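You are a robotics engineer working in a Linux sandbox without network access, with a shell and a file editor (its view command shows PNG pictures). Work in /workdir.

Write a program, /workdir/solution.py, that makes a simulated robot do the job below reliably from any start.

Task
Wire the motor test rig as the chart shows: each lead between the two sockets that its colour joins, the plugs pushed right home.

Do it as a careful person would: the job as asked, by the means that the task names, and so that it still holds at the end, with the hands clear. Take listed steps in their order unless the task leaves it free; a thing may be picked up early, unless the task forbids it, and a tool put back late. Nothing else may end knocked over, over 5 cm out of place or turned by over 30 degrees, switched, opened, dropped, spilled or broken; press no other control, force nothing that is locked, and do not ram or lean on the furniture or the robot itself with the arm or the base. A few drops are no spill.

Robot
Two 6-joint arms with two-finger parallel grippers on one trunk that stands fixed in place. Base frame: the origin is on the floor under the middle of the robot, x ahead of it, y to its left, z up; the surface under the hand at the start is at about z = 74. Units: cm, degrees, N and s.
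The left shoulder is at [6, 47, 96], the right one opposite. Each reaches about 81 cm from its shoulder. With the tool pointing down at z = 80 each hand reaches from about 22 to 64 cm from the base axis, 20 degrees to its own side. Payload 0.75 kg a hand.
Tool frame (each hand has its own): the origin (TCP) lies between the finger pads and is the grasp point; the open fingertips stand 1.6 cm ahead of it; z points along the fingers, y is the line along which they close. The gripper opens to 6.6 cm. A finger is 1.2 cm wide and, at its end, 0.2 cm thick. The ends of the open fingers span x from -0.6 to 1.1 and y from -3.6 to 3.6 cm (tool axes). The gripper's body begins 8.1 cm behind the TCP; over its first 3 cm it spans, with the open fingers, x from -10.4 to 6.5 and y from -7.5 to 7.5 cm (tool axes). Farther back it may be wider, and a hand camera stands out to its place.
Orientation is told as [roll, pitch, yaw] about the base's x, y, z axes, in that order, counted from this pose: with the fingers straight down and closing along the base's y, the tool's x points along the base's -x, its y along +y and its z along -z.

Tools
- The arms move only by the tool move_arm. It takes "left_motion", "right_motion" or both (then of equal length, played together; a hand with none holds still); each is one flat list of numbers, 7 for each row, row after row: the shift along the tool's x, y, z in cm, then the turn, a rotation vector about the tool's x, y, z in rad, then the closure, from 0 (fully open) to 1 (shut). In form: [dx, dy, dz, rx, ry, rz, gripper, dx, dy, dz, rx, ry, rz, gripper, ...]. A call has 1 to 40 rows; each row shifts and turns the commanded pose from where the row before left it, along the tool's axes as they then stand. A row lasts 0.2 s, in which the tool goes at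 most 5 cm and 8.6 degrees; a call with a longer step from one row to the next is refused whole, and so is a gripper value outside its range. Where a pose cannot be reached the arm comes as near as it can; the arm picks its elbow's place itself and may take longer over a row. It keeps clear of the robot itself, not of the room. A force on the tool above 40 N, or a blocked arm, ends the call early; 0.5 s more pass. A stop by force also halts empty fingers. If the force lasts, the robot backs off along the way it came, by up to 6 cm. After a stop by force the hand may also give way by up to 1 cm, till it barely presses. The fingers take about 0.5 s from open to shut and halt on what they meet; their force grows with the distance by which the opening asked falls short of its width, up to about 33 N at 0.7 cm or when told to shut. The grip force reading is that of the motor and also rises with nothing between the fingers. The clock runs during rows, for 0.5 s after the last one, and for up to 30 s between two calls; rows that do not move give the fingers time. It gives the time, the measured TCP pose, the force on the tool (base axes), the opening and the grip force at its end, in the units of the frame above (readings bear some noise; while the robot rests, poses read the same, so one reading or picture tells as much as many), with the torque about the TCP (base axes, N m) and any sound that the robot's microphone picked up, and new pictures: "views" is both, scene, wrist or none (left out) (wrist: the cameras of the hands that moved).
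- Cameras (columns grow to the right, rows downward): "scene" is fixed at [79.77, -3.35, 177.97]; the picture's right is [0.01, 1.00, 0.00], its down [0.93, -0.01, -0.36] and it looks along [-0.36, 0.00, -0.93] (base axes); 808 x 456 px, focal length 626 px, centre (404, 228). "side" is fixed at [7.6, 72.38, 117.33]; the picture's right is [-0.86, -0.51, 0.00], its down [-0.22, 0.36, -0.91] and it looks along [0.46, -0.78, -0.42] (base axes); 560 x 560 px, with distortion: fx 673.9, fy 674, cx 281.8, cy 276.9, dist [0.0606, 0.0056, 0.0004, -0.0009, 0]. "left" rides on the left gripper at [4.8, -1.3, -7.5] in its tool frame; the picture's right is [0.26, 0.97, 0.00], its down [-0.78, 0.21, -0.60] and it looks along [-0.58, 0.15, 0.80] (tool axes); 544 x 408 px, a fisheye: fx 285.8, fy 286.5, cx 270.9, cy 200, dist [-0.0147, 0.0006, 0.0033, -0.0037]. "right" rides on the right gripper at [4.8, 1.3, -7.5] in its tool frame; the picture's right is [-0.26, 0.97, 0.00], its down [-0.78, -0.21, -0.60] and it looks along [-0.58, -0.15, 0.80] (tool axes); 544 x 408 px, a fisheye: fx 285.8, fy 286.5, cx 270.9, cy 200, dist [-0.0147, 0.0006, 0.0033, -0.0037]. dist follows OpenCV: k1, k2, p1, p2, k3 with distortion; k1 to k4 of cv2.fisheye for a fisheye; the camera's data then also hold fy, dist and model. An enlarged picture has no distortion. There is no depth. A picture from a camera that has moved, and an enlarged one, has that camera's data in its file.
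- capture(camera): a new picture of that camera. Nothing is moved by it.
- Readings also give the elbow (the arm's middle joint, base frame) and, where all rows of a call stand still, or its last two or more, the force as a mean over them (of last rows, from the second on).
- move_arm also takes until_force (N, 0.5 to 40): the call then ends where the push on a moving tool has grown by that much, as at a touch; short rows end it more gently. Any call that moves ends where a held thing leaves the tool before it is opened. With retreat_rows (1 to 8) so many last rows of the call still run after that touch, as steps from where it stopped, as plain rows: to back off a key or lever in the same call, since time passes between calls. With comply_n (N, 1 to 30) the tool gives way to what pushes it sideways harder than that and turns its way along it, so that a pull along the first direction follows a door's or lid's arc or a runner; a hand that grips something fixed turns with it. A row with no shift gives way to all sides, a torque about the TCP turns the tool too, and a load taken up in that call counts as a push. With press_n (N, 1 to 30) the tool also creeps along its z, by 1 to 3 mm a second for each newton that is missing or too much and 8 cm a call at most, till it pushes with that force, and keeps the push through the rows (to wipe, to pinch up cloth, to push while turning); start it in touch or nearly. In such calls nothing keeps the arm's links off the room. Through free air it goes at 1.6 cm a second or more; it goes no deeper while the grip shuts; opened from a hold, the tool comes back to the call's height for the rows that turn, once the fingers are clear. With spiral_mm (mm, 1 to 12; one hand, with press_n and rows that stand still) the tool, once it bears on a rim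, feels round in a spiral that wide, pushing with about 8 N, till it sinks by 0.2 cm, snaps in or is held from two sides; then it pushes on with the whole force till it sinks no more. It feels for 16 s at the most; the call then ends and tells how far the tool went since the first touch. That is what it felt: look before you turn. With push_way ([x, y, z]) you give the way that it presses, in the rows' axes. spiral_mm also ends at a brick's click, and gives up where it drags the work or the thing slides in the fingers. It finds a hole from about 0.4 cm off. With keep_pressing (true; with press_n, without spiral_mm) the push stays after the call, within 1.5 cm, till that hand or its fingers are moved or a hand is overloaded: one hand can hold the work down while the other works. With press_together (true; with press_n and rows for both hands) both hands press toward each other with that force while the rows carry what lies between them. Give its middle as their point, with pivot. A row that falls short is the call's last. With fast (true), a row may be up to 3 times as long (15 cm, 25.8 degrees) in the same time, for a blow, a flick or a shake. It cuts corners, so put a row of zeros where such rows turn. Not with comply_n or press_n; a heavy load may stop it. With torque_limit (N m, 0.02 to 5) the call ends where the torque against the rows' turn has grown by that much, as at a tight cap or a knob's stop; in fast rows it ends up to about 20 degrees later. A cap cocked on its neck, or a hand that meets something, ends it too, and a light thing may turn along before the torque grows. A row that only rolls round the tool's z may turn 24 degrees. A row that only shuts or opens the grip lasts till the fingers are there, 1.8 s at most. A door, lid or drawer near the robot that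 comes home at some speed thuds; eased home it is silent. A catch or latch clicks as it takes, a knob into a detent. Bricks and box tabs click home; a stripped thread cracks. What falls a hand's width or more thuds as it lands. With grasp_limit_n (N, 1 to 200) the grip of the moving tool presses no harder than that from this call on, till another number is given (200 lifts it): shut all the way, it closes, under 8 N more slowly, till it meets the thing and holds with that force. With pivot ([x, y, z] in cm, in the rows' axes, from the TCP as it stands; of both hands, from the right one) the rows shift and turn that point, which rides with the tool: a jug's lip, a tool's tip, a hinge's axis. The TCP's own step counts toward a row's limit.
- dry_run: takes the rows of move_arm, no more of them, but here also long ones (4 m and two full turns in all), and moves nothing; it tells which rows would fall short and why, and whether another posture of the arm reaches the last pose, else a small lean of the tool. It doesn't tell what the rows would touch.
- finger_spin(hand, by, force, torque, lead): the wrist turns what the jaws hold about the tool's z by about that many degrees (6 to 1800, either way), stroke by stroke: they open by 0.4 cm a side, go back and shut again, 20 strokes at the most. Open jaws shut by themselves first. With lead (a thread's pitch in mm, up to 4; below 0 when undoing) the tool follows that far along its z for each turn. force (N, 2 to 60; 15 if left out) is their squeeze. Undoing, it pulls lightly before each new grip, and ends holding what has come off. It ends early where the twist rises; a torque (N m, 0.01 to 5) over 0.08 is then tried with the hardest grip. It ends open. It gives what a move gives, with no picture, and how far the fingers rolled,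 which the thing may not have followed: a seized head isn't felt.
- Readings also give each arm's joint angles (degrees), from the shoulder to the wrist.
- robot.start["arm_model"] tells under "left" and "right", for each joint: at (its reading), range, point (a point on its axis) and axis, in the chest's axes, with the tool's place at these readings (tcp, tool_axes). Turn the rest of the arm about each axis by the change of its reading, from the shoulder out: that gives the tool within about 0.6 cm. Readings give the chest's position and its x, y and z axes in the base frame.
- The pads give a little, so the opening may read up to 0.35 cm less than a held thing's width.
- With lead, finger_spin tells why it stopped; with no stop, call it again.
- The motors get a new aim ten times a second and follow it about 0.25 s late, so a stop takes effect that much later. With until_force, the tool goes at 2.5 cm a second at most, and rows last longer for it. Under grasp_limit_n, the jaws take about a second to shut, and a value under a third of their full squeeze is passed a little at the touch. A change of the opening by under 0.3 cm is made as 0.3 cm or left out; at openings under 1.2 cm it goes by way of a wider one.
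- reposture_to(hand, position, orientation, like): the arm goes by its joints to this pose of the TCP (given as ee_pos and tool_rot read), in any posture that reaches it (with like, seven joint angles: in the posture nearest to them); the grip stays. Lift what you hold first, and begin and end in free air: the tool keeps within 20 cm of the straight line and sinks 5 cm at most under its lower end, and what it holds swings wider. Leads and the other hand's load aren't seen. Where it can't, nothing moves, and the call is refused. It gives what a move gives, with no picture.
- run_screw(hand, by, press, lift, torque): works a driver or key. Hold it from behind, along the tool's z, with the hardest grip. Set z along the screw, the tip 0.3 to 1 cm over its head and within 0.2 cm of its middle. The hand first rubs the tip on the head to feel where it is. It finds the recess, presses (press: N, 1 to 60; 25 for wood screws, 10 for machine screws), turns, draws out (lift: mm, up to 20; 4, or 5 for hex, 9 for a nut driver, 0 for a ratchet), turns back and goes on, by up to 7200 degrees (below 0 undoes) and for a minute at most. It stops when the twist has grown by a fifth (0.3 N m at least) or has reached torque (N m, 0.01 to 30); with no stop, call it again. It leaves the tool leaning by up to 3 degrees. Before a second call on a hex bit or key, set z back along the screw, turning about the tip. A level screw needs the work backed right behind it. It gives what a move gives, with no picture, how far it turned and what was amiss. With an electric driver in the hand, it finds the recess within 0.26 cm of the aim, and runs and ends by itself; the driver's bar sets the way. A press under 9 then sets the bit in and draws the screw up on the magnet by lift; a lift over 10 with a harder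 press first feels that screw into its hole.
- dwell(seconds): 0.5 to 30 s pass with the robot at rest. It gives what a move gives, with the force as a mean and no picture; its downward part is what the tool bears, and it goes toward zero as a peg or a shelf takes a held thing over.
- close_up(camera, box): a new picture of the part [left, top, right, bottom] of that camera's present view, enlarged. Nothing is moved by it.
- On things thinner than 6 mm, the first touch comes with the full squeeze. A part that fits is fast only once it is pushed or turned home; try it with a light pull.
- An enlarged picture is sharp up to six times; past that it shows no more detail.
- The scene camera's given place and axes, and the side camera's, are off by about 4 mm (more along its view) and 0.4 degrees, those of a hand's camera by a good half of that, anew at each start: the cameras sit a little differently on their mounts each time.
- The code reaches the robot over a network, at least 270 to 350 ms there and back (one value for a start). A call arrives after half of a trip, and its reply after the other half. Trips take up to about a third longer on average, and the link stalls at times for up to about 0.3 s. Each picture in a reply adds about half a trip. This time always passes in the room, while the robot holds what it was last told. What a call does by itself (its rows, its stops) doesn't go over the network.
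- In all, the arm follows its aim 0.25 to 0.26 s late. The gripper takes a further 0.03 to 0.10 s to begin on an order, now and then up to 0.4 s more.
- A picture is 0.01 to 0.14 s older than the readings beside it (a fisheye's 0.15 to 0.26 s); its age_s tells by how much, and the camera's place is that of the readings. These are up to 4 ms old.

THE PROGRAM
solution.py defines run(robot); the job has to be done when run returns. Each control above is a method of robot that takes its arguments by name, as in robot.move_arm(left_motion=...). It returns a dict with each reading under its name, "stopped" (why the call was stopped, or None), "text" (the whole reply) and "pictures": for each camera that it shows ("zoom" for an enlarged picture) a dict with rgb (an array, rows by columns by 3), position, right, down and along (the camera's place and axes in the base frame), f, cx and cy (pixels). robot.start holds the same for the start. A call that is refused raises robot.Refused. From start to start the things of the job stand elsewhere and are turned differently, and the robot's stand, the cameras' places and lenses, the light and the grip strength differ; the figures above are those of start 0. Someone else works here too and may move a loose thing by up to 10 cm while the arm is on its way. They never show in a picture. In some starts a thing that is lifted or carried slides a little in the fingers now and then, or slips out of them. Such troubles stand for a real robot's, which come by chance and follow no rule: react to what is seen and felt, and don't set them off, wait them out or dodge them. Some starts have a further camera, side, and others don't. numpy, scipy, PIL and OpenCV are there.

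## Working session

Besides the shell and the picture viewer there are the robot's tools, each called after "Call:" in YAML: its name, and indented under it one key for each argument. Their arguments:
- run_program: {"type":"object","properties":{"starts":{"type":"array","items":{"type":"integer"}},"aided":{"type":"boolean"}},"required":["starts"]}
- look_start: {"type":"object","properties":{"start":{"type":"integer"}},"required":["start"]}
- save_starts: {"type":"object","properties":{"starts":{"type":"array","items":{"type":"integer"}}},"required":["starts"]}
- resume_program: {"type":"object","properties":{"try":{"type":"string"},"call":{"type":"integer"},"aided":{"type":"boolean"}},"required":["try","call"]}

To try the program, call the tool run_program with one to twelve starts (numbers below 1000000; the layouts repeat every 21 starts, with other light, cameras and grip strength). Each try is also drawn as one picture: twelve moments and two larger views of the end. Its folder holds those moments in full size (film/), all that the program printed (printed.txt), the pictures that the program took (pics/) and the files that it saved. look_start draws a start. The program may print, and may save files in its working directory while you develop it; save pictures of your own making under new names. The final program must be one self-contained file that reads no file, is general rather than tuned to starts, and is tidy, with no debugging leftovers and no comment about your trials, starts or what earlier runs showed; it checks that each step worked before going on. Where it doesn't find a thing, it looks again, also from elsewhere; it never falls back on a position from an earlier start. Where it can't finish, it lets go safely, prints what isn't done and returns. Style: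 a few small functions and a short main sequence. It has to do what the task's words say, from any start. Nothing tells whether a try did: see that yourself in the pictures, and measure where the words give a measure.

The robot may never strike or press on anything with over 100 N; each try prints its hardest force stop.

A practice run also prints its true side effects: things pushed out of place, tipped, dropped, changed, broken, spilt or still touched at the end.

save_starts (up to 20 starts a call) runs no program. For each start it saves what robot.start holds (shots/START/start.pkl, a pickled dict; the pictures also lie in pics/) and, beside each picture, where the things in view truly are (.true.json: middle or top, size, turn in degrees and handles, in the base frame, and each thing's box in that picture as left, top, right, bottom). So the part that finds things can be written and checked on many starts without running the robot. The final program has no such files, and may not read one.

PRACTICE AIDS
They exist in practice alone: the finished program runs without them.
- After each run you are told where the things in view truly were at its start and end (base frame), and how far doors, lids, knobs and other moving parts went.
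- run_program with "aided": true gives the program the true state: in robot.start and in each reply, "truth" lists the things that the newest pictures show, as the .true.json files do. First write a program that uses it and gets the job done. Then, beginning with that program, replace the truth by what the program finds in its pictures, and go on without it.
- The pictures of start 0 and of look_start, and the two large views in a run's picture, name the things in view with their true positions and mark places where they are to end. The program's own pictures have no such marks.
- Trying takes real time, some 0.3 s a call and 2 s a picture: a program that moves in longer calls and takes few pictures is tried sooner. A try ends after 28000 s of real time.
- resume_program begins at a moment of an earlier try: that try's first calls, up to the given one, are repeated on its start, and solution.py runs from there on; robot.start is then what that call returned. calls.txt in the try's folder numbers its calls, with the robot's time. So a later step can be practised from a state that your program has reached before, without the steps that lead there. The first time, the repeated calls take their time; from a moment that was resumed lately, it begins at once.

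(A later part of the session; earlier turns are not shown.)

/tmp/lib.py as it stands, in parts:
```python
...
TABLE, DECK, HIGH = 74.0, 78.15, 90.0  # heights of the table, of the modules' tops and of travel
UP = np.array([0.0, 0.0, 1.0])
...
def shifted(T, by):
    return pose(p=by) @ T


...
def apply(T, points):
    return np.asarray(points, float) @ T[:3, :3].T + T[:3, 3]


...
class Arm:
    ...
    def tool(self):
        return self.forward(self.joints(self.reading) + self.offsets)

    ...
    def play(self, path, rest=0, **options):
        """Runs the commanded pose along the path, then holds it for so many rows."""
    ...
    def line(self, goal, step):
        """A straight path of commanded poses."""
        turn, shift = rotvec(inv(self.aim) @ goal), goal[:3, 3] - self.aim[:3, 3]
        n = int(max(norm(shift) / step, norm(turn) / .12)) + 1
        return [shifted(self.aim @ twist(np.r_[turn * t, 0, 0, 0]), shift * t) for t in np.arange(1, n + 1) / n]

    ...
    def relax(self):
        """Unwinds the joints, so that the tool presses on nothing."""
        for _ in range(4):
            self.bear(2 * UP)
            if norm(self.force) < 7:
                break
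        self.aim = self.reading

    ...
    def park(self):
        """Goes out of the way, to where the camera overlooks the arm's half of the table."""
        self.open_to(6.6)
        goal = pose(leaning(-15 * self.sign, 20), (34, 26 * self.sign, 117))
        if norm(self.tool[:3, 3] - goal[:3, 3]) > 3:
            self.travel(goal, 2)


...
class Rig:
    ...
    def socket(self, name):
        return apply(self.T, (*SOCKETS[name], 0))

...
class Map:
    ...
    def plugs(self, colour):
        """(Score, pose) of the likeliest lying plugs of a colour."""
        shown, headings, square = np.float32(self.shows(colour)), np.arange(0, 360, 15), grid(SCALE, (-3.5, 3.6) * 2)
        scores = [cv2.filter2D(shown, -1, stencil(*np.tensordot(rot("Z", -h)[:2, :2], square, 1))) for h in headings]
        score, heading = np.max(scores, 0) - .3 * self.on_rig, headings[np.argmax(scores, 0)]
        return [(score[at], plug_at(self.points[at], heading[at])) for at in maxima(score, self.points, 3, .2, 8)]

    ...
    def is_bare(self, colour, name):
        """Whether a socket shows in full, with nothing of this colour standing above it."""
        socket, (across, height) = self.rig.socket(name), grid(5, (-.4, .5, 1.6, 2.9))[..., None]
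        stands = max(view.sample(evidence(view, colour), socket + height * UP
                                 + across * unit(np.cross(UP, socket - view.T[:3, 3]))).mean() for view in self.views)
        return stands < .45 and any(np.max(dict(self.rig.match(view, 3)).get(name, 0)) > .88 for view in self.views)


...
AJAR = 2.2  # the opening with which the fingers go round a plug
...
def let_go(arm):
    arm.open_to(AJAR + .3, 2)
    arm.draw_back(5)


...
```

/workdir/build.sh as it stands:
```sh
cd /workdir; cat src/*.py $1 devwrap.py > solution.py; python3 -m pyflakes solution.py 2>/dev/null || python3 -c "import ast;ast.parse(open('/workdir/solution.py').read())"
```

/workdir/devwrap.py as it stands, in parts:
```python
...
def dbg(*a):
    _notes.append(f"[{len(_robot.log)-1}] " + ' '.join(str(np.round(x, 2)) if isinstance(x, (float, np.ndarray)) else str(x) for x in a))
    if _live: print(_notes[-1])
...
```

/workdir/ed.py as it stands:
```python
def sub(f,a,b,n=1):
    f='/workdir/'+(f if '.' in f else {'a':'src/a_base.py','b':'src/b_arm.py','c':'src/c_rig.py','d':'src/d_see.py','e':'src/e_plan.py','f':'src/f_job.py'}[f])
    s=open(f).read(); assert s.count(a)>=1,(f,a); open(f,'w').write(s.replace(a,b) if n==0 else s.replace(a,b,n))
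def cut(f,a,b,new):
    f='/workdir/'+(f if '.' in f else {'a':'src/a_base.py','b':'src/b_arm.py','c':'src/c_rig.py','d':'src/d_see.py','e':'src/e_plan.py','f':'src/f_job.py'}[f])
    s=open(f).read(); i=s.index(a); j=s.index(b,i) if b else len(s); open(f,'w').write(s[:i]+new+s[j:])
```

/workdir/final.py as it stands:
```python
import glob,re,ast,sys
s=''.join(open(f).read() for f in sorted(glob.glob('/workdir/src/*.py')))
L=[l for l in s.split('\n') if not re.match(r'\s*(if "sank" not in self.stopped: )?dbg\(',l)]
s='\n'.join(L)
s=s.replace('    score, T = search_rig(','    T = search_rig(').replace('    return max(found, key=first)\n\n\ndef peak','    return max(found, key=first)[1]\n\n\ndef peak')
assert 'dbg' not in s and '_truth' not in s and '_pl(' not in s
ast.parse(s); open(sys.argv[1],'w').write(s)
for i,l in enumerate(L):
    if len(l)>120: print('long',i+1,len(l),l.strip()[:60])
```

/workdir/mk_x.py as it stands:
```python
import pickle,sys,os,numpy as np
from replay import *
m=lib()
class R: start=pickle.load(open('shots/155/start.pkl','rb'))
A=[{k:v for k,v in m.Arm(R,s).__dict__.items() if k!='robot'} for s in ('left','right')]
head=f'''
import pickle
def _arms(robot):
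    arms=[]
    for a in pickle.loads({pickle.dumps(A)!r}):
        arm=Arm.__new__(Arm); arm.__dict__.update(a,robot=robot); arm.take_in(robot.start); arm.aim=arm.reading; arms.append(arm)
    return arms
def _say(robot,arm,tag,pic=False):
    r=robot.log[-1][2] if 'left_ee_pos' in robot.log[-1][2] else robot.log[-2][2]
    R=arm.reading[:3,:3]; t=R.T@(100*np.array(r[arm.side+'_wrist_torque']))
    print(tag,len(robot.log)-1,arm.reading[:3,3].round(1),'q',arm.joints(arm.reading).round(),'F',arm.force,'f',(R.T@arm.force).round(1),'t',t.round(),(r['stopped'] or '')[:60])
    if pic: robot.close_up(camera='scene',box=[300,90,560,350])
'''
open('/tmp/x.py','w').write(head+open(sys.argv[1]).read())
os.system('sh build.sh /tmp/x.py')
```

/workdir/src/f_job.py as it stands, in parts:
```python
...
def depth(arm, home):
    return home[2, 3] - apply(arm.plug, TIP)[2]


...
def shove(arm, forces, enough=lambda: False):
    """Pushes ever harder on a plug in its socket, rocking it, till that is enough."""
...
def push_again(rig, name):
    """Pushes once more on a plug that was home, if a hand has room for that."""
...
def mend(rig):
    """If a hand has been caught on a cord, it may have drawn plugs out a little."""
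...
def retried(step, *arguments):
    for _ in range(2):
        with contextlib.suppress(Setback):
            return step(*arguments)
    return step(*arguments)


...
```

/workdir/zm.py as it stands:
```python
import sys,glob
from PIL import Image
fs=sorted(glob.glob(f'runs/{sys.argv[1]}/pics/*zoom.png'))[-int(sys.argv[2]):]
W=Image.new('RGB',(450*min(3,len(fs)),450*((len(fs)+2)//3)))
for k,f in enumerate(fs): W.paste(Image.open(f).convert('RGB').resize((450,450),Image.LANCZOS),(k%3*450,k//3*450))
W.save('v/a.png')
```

View /workdir/v/a.png

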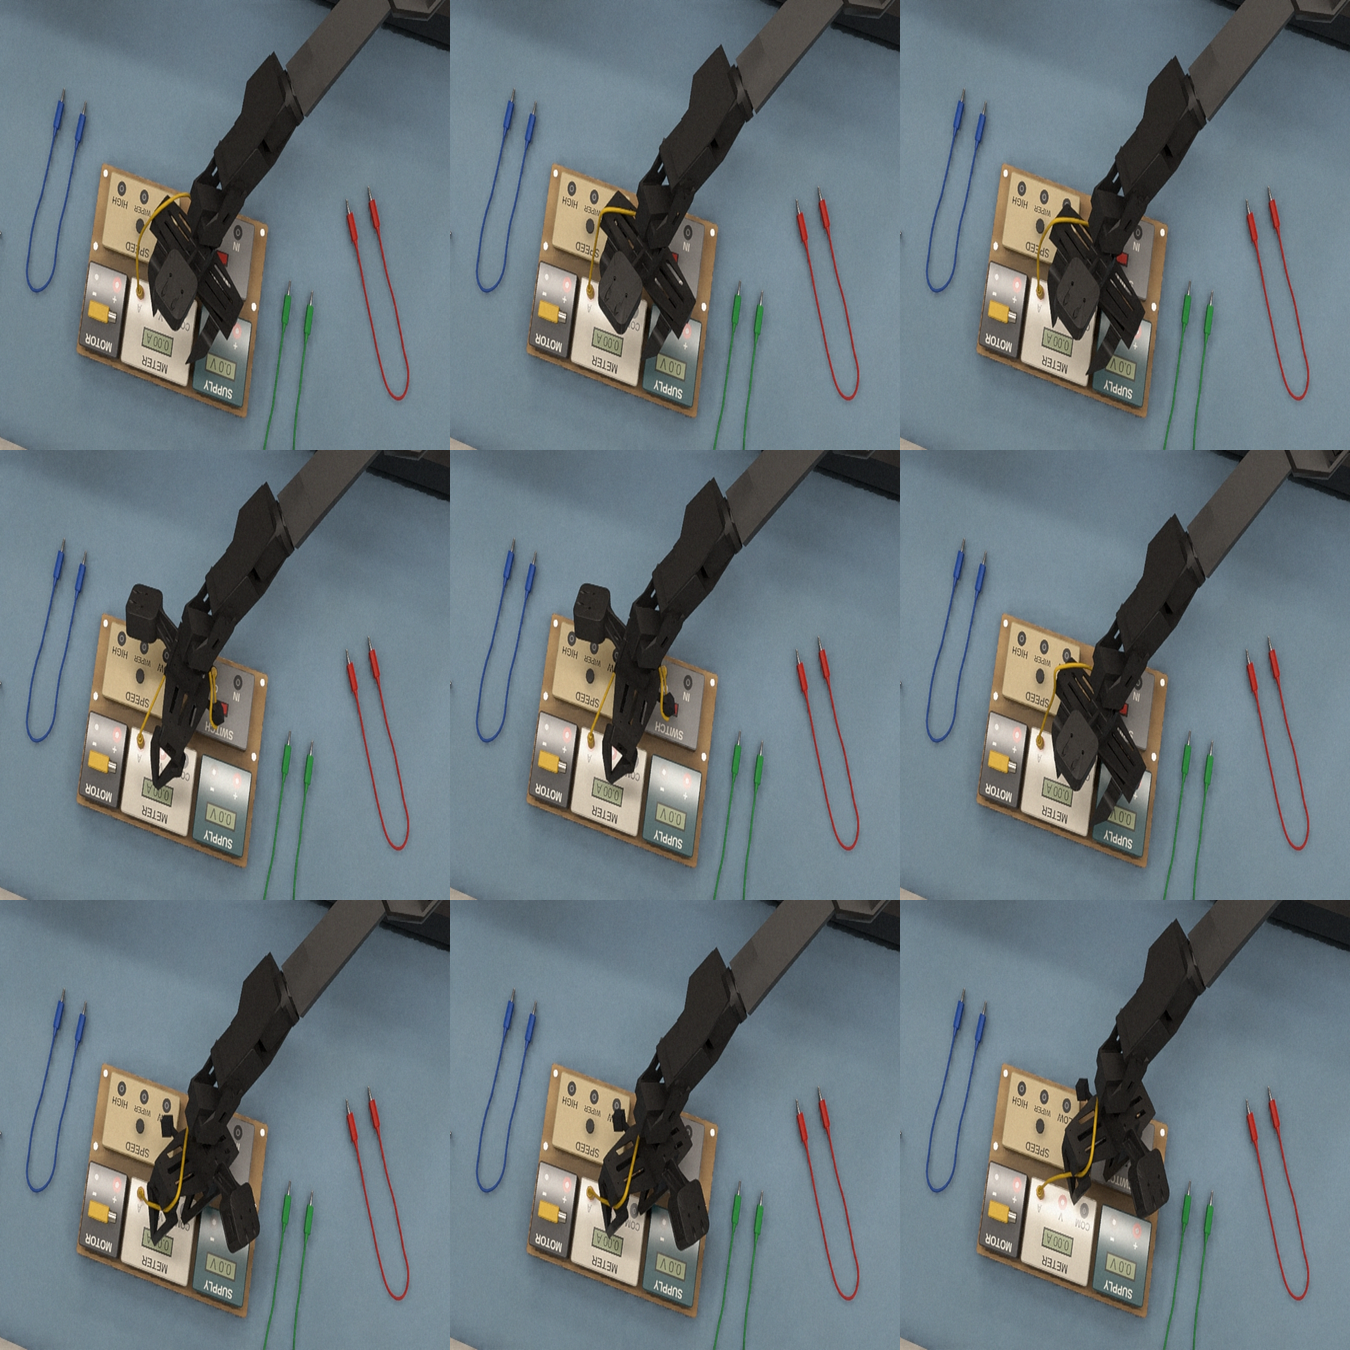

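```bash
cd /workdir && grep -h -B4 PULLED runs/03[6-9]*/notes.txt runs/041*/notes.txt | grep "bear -\|PULLED" | cut -c1-110 | tail -30; cat > x_hook.py <<'E'
def run(robot):
    arm=_arms(robot)[0]; arm.grip=1-AJAR/6.6
    let_go(arm)
    for k in range(2):
        try: arm.park()
        except Setback as e: print(e)
    arm.relax()
    _say(robot,arm,'parked',1)
    for s in [(54,-5),(44.6,5.6)]*2:
        palm=apply(arm.reading,(0,0,-9))
        goal=shifted(arm.aim,(s[0]-palm[0],s[1]-palm[1],0))
        arm.play(arm.line(goal,.4),6,press_n=25,push_way=arm.reading[2,:3].tolist())
        _say(robot,arm,f'over {s}',1)
        if arm.reading[2,3]>100: break
    arm.relax()
    try: arm.park()
    except Setback as e: print(e)
    _say(robot,arm,'parked',1)
E
python3 mk_x.py x_hook.py
```

```text
[824]   bear -16 [54.54 -1.66 80.83] [ 1.2  1.5 -3.8] False T[54.8, -1.4, 83.3]/6
[826] PULLED -3.06 1.03 T[54.6, -0.9, 83.7]/6
[972]   bear -10 [53.42 -2.72 77.34] [ 0.2  2.3 -8.3] False T[54.1, -2.3, 79.8]/4
[973]   bear -16 [53.69 -2.65 77.78] [  1.5   1.9 -12.5] False T[54.3, -2.3, 80.2]/8
[974]   bear -21 [54.7  -1.4  81.51] [ 0.5  1.8 -4.4] False T[55.2, -1.1, 84.0]/6
[975] PULLED -3.45 1.03 T[55.1, -0.9, 84.1]/6
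[515]   bear -10 [54.12  3.14 77.42] [ 4.3  1.3 -8.6] False T[54.1, 2.8, 80.1]/2
[516]   bear -16 [55.33  4.09 81.17] [ 3.6  3.9 -4.6] False T[55.1, 3.6, 83.8]/5
[517] PULLED -3.06 1.04 T[55.2, 3.5, 83.9]/5
[574]   bear -10 [54.16  2.22 77.51] [  1.7  -0.3 -11. ] False T[54.1, 2.8, 79.9]/2
[575]   bear -16 [54.22  2.35 77.74] [  3.    0.4 -13.5] False T[54.1, 2.9, 80.1]/4
[576]   bear -21 [55.13  2.81 79.08] [ 13.1  11.2 -14.3] False T[54.9, 3.2, 81.5]/9
[577] PULLED -4.37 1.02 T[56.0, 3.3, 84.9]/6
[669]   bear -10 [ 44.57 -13.02  77.14] [-2.8  6.1 -8.6] False T[44.7, -12.7, 79.8]/3
[670]   bear -16 [ 44.63 -13.09  77.28] [  0.9  -2.6 -12. ] False T[44.7, -12.8, 79.9]/5
[671]   bear -21 [ 45.44 -14.81  82.09] [ 2.4 -4.4 -4. ] False T[45.4, -14.2, 84.7]/8
[672] PULLED -4.05 1.03 T[44.6, -16.6, 79.3]/0
[656]   bear -10 [54.47 -6.68 77.03] [-3.9 -3.9 -2.5] False T[54.0, -7.4, 79.7]/1
[657]   bear -16 [55.1  -6.06 79.35] [ 1.   0.8 -4.9] False T[54.5, -6.9, 82.0]/1
[658] PULLED -1.43 1.03 T[54.5, -6.7, 82.2]/1
[600]   bear -10 [54.43 -2.3  77.55] [-1.6 -0.6 -8.8] False T[54.1, -2.3, 80.0]/2
[601]   bear -16 [55.15 -1.46 80.08] [ 0.4  2.9 -4.7] False T[54.7, -1.6, 82.6]/2
[602] PULLED -1.94 1.04 T[54.6, -1.5, 82.6]/2
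[743]   bear -10 [54.32 -2.35 77.36] [ 1.7  1.1 -9.6] False T[54.1, -2.3, 80.0]/3
[744]   bear -16 [54.89 -1.47 79.8 ] [ 1.2  1.2 -4.6] False T[54.5, -1.5, 82.5]/4
[745] PULLED -1.89 1.01 T[54.6, -1.4, 82.7]/4
[1071]   bear -10 [54.74 -2.12 77.23] [ 2.8  1.  -8.8] False T[54.1, -2.4, 80.0]/2
[1072]   bear -16 [54.83 -2.01 77.6 ] [-0.9 -1.2 -7.3] False T[54.1, -2.4, 80.3]/3
[1073]   bear -21 [56.21 -0.85 82.33] [ 7.6  4.2 -5.7] False T[55.4, -1.4, 85.0]/1
[1074] PULLED -4.86 1.04 T[54.0, 2.8, 79.3]/0
```

Call:
resume_program:
  try: "042_start155"
  call: 170

```text
start 155: the program ran to its end; ended at 352 s after 20 calls; force stops 3, the hardest at 40 N; side effects: none; picture: runs/048_start155/film.png
truly, at the start (base frame, cm): red lead middle [47.2, 37.2, 74.2]; red plug middle [36.7, 33.3, 74.6], turned -59.0 degrees; red plug middle [38.8, 29.7, 74.6], turned -59.0 degrees; yellow lead middle [63.0, 27.8, 74.2]; yellow plug middle [52.5, 31.7, 74.6], turned -100.0 degrees; yellow plug middle [51.8, 27.5, 74.6], turned -100.0 degrees; green lead middle [60.5, 21.6, 74.2]; green plug middle [49.6, 24.2, 74.6], turned -92.0 degrees; green plug middle [49.4, 20.0, 74.6], turned -92.0 degrees; blue lead middle [49.8, -23.4, 74.2]; blue plug middle [39.1, -20.0, 74.6], turned -97.0 degrees; blue plug middle [38.6, -24.2, 74.6], turned -97.0 degrees; black lead middle [63.8, -39.7, 74.2]; black plug middle [55.2, -32.6, 74.6], turned -119.0 degrees; black plug middle [53.2, -36.3, 74.6], turned -119.0 degrees
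truly, at the end (base frame, cm): red lead middle [47.2, 37.2, 74.2]; red plug middle [36.7, 33.3, 74.6], turned -59.0 degrees; red plug middle [38.8, 29.7, 74.6], turned -59.0 degrees; yellow lead middle [39.8, -5.3, 78.4]; yellow plug middle [54.0, -5.0, 79.3], turned -176.0 degrees; yellow plug middle [27.8, 4.5, 74.8], turned -79.0 degrees; green lead middle [60.5, 21.6, 74.2]; green plug middle [49.6, 24.0, 74.6], turned -92.0 degrees; green plug middle [49.4, 20.0, 74.6], turned -92.0 degrees; blue lead middle [49.8, -23.4, 74.2]; blue plug middle [39.1, -20.0, 74.6], turned -97.0 degrees; blue plug middle [38.6, -24.2, 74.6], turned -97.0 degrees; black lead middle [63.8, -39.7, 74.2]; black plug middle [55.2, -32.6, 74.6], turned -119.0 degrees; black plug middle [53.2, -36.3, 74.6], turned -119.0 degrees
stopped in row 6 (left hand): the force on the tool passed its limit at 40 N (the readings are from after the stop); the commanded pose is now the measured one
stopped in row 5 (left hand): the force on the tool passed its limit at 40 N (the readings are from after the stop); the commanded pose is now the measured one
parked 9 [47.9  7.6 83.2] q [-51.  36.  92.  60.  27. -82.] F [ 4.9 -1.8 -2.2] f [-2.4 -0.3  5.1] t [-37.   2. -22.] 
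over (54, -5) 11 [55.5 -4.  90.9] q [-52.  64.  23.  27.  60. -38.] F [-3.3  3.9  1.3] f [ 2.5  2.6 -3.8] t [  6. -19.   3.] 
over (44.6, 5.6) 13 [50.3  3.9 97.3] q [-51.  33.  68.  31.  49. -45.] F [  8.3 -11.9  -0.9] f [-8.7 -8.5  8. ] t [-16.  23.  -1.] 
over (54, -5) 15 [ 53.4   0.4 107. ] q [-51.  48.  23.  24.  73. -30.] F [-2.2  3.6 -0.1] f [ 2.5  2.7 -2.1] t [  6. -22.  -1.] 
parked 19 [ 33.9  26.2 116.9] q [-41. -12.  84.   8.  89. -25.] F [ 4.8 -4.7  3.4] f [-6.7 -3.3 -1.1] t [  2. -24.  -5.]
```

```bash
cd /workdir && python3 zm.py 048_start155 5
```

```text
(no output)
```

View /workdir/v/a.png

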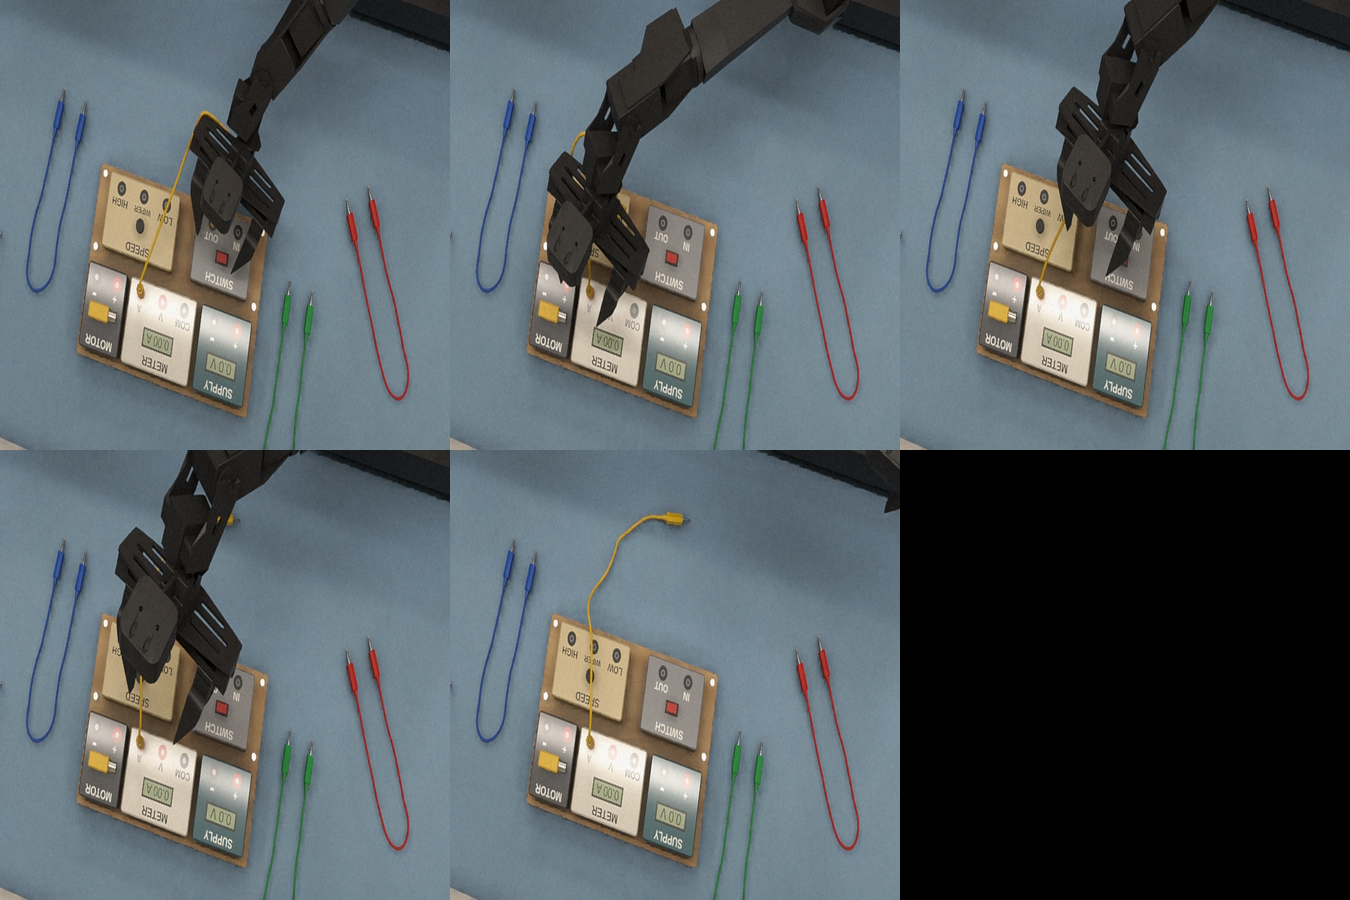

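```bash
cd /workdir && python3 - <<'E'
from ed import sub,cut
sub('f','''def overlook(rig):
    """Parks both hands and maps the table with their cameras."""
    views = []
    for arm in rig.arms:
        arm.park()
''','''def clear_away(rig, arm):
    """Parks a hand. If a cord keeps hold of it, it passes over the plugs with a steady pull upward,
    so that the cord slides off or a plug comes straight out, to be plugged in again."""
    for _ in range(2):
        with contextlib.suppress(Setback):
            return arm.park()
    arm.relax()
    for name in [*reversed(rig.entered)] * 2:
        if arm.tool[2, 3] < HIGH + 12:
            way = (rig.socket(name) - apply(arm.tool, (0, 0, -9))) * (1, 1, 0)
            arm.play(arm.line(shifted(arm.aim, way), .4), 6, press_n=25, push_way=arm.tool[2, :3].tolist())
            dbg("PULL UP", name, arm.tool[:3, 3], arm.force)
    arm.relax()
    arm.park()


def overlook(rig):
    """Parks both hands and maps the table with their cameras."""
    views = []
    for arm in rig.arms:
        clear_away(rig, arm)
''')
sub('f','''            shove(arm, (14, 20, 24), lambda: arm.width < .9 or depth(arm, seat) > 1.9)
        let_go(arm)
''','''            if arm.width < .5:
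                rig.lose(name)
            shove(arm, (14, 20, 24), lambda: arm.width < .9 or depth(arm, seat) > 1.9)
        let_go(arm)
''')
cut('f','def mend(rig):','def put_aside','''def take_stock(rig, colours):
    """Maps the table and notes which sockets have lost their plugs.

    A hand that has been caught on a cord may have drawn others out a little; so then all are pushed again."""
    for last in (False, False, True):
        scene = retried(overlook, rig)
        for name in list(rig.entered):
            if scene.is_bare(colours[name], name):
                dbg("GONE", name)
                rig.lose(name)
        if last or not any(arm.tugged for arm in rig.arms):
            return scene
        for name in list(rig.plugged):
            push_again(rig, name)
        for arm in rig.arms:
            arm.tugged = False


''')
cut('f','        mend(rig)\n','        left = [name','        scene = take_stock(rig, colours)\n')
sub('c','''    def blocks(self):''','''    def lose(self, name):
        """Notes that a socket is empty again."""
        del self.entered[name]
        self.plugged.pop(name, None)

    def blocks(self):''')
sub('f','del rig.entered[name]','rig.lose(name)',0)
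E
grep -n "rig.lose" src/*.py; sed -n '/^def push_again/,$p' src/f_job.py
```

```text
src/f_job.py:346:    rig.lose(name)
src/f_job.py:395:            rig.lose(name)
src/f_job.py:407:        rig.lose(name)
src/f_job.py:439:                rig.lose(name)
src/f_job.py:453:                rig.lose(name)
def push_again(rig, name):
    """Pushes once more on a plug that was home, if a hand has room for that."""
    colour = rig.plugged.pop(name)
    room, arm, seat, _ = best_grasp(rig, rig.arms, seats(rig, name), [hold()])
    rig.plugged[name] = colour
    dbg("AGAIN", name, arm.side, room, _pl(seat), _truth(rig.socket(name)))
    if room > 0:
        with contextlib.suppress(Setback):
            approach(rig, arm, seat)
            reach_round(arm, seat)
            arm.open_to(0, 4)
            dbg("regrasp", 1, arm.width, apply(arm.plug, TIP) - seat[:3, 3], _truth(seat[:3, 3]))
            if arm.width < .5:
                rig.lose(name)
            shove(arm, (14, 20, 24), lambda: arm.width < .9 or depth(arm, seat) > 1.9)
        let_go(arm)


def take_stock(rig, colours):
    """Maps the table and notes which sockets have lost their plugs.

    A hand that has been caught on a cord may have drawn others out a little; so then all are pushed again."""
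    for last in (False, False, True):
        scene = retried(overlook, rig)
        for name in list(rig.entered):
            if scene.is_bare(colours[name], name):
                dbg("GONE", name)
                rig.lose(name)
        if last or not any(arm.tugged for arm in rig.arms):
            return scene
        for name in list(rig.plugged):
            push_again(rig, name)
        for arm in rig.arms:
            arm.tugged = False


def put_aside(rig, scene, colour, arm):
    """Brings the held plug down on the table; tilted, if the hand has no room to lay it flat."""
    places = spots(rig, scene, colour, arm.plug)
    for holds in ([arm.held], [hold()], HOLDS):
        spot, held = best_spot(rig, places, arm, holds, lambda _: 1)
        if spot is not None:
            arm.held = held
            arm.draw_back(5)
            set_down(rig, arm, spot)
            return


def give_up(rig, scene, colour, name):
    """Frees the hands after a setback. A plug is left in its socket or on the table, not in the air or on the rig."""
    for arm in rig.arms:
        if arm.grip == 1:
            arm.relax()
            if name not in rig.entered and arm.width > .2 and apply(arm.tool, PINCH)[2] > TABLE + 3:
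                with contextlib.suppress(Setback):
                    put_aside(rig, scene, colour, arm)
            let_go(arm)


# ---------------------------------------------------------------- the job

def retried(step, *arguments):
    for _ in range(2):
        with contextlib.suppress(Setback):
            return step(*arguments)
    return step(*arguments)


def wire(rig, wiring):
    """Fills the sockets, lead by lead; one that resists is put off."""
    rank = list(SOCKETS).index
    leads = sorted(wiring, key=lambda colour: min(map(rank, wiring[colour])))
    colours = {name: colour for colour in leads for name in sorted(wiring[colour], key=rank)}
    setbacks = dict.fromkeys(colours, 0)
    while True:
        scene = take_stock(rig, colours)
        left = [name for name in colours if name not in rig.plugged]
        if not left:
            return
        name = min(left, key=lambda name: (setbacks[name] + rig.snags[name]) // 4)
        if setbacks[name] + rig.snags[name] >= 12:
            raise Setback("no plug is home in " + ", ".join(left))
        try:
            rig.tried = []
            plug_in(rig, scene, colours[name], name)
        except (Setback, ValueError, cv2.error) as setback:  # the last two: a fit has broken down
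            dbg("SETBACK", setback)
            print(f"{name}: {setback}; trying anew.")
            setbacks[name] += 1
            rig.mishaps += rig.tried[-1:]
            give_up(rig, scene, colours[name], name)


def run(robot):
    arms = [Arm(robot, side) for side in ("left", "right")]
    try:
        rig = retried(survey, robot, arms)
        retried(overlook, rig)
        wire(rig, retried(read_chart, rig))
        print("All five leads are plugged in as the chart shows.")
    except Setback as setback:
        print("The wiring isn't finished:", setback)
        for arm in arms:
            with contextlib.suppress(Setback):
                arm.park()
```

```bash
cd /workdir && sed -i 's/^arm.tugged=True.*$//' t_fake.py && python3 t_fake.py | tail -3; cp -r src old/src_049; python3 final.py solution.py; cat > lint.py <<'E'
import dis,builtins,importlib.util,types,ast
s=importlib.util.spec_from_file_location('s','solution.py'); m=importlib.util.module_from_spec(s); s.loader.exec_module(m)
code=compile(open('solution.py').read(),'s','exec')
used=set()
def walk(c):
    for i in dis.get_instructions(c):
        if i.opname in('LOAD_GLOBAL','LOAD_NAME'):
            used.add(i.argval)
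            if not hasattr(m,i.argval) and not hasattr(builtins,i.argval): print('undefined',i.argval,c.co_name)
    for k in c.co_consts:
        if isinstance(k,types.CodeType): walk(k)
walk(code)
print([n for n in vars(m) if n not in used and not n.startswith('__')])
E
python3 lint.py; cp runs/042_start155/solution.py old/final_042.py; diff old/final_042.py solution.py
```

```text
PULLED -0.73 1.04 
SETBACK the plug stops short of home
dict_keys([]) 2
['run']
437a438,442
>     def lose(self, name):
>         """Notes that a socket is empty again."""
>         del self.entered[name]
>         self.plugged.pop(name, None)
> 
962a968,982
> def clear_away(rig, arm):
>     """Parks a hand. If a cord keeps hold of it, it passes over the plugs with a steady pull upward,
>     so that the cord slides off or a plug comes straight out, to be plugged in again."""
>     for _ in range(2):
>         with contextlib.suppress(Setback):
>             return arm.park()
>     arm.relax()
>     for name in [*reversed(rig.entered)] * 2:
>         if arm.tool[2, 3] < HIGH + 12:
>             way = (rig.socket(name) - apply(arm.tool, (0, 0, -9))) * (1, 1, 0)
>             arm.play(arm.line(shifted(arm.aim, way), .4), 6, press_n=25, push_way=arm.tool[2, :3].tolist())
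>     arm.relax()
>     arm.park()
> 
> 
967c987
<         arm.park()
---
>         clear_away(rig, arm)
1263c1283
<     del rig.entered[name]
---
>     rig.lose(name)
1310c1330
<             del rig.entered[name]
---
>             rig.lose(name)
1321c1341
<         del rig.entered[name]
---
>         rig.lose(name)
1347a1368,1369
>             if arm.width < .5:
>                 rig.lose(name)
1352,1354c1374,1384
< def mend(rig):
<     """If a hand has been caught on a cord, it may have drawn plugs out a little."""
<     if any(arm.tugged for arm in rig.arms):
---
> def take_stock(rig, colours):
>     """Maps the table and notes which sockets have lost their plugs.
> 
>     A hand that has been caught on a cord may have drawn others out a little; so then all are pushed again."""
>     for last in (False, False, True):
>         scene = retried(overlook, rig)
>         for name in list(rig.entered):
>             if scene.is_bare(colours[name], name):
>                 rig.lose(name)
>         if last or not any(arm.tugged for arm in rig.arms):
>             return scene
1400,1405c1430
<         mend(rig)
<         scene = retried(overlook, rig)
<         for name in list(rig.entered):
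<             if scene.is_bare(colours[name], name):
<                 del rig.entered[name]
<                 rig.plugged.pop(name, None)
---
>         scene = take_stock(rig, colours)
```

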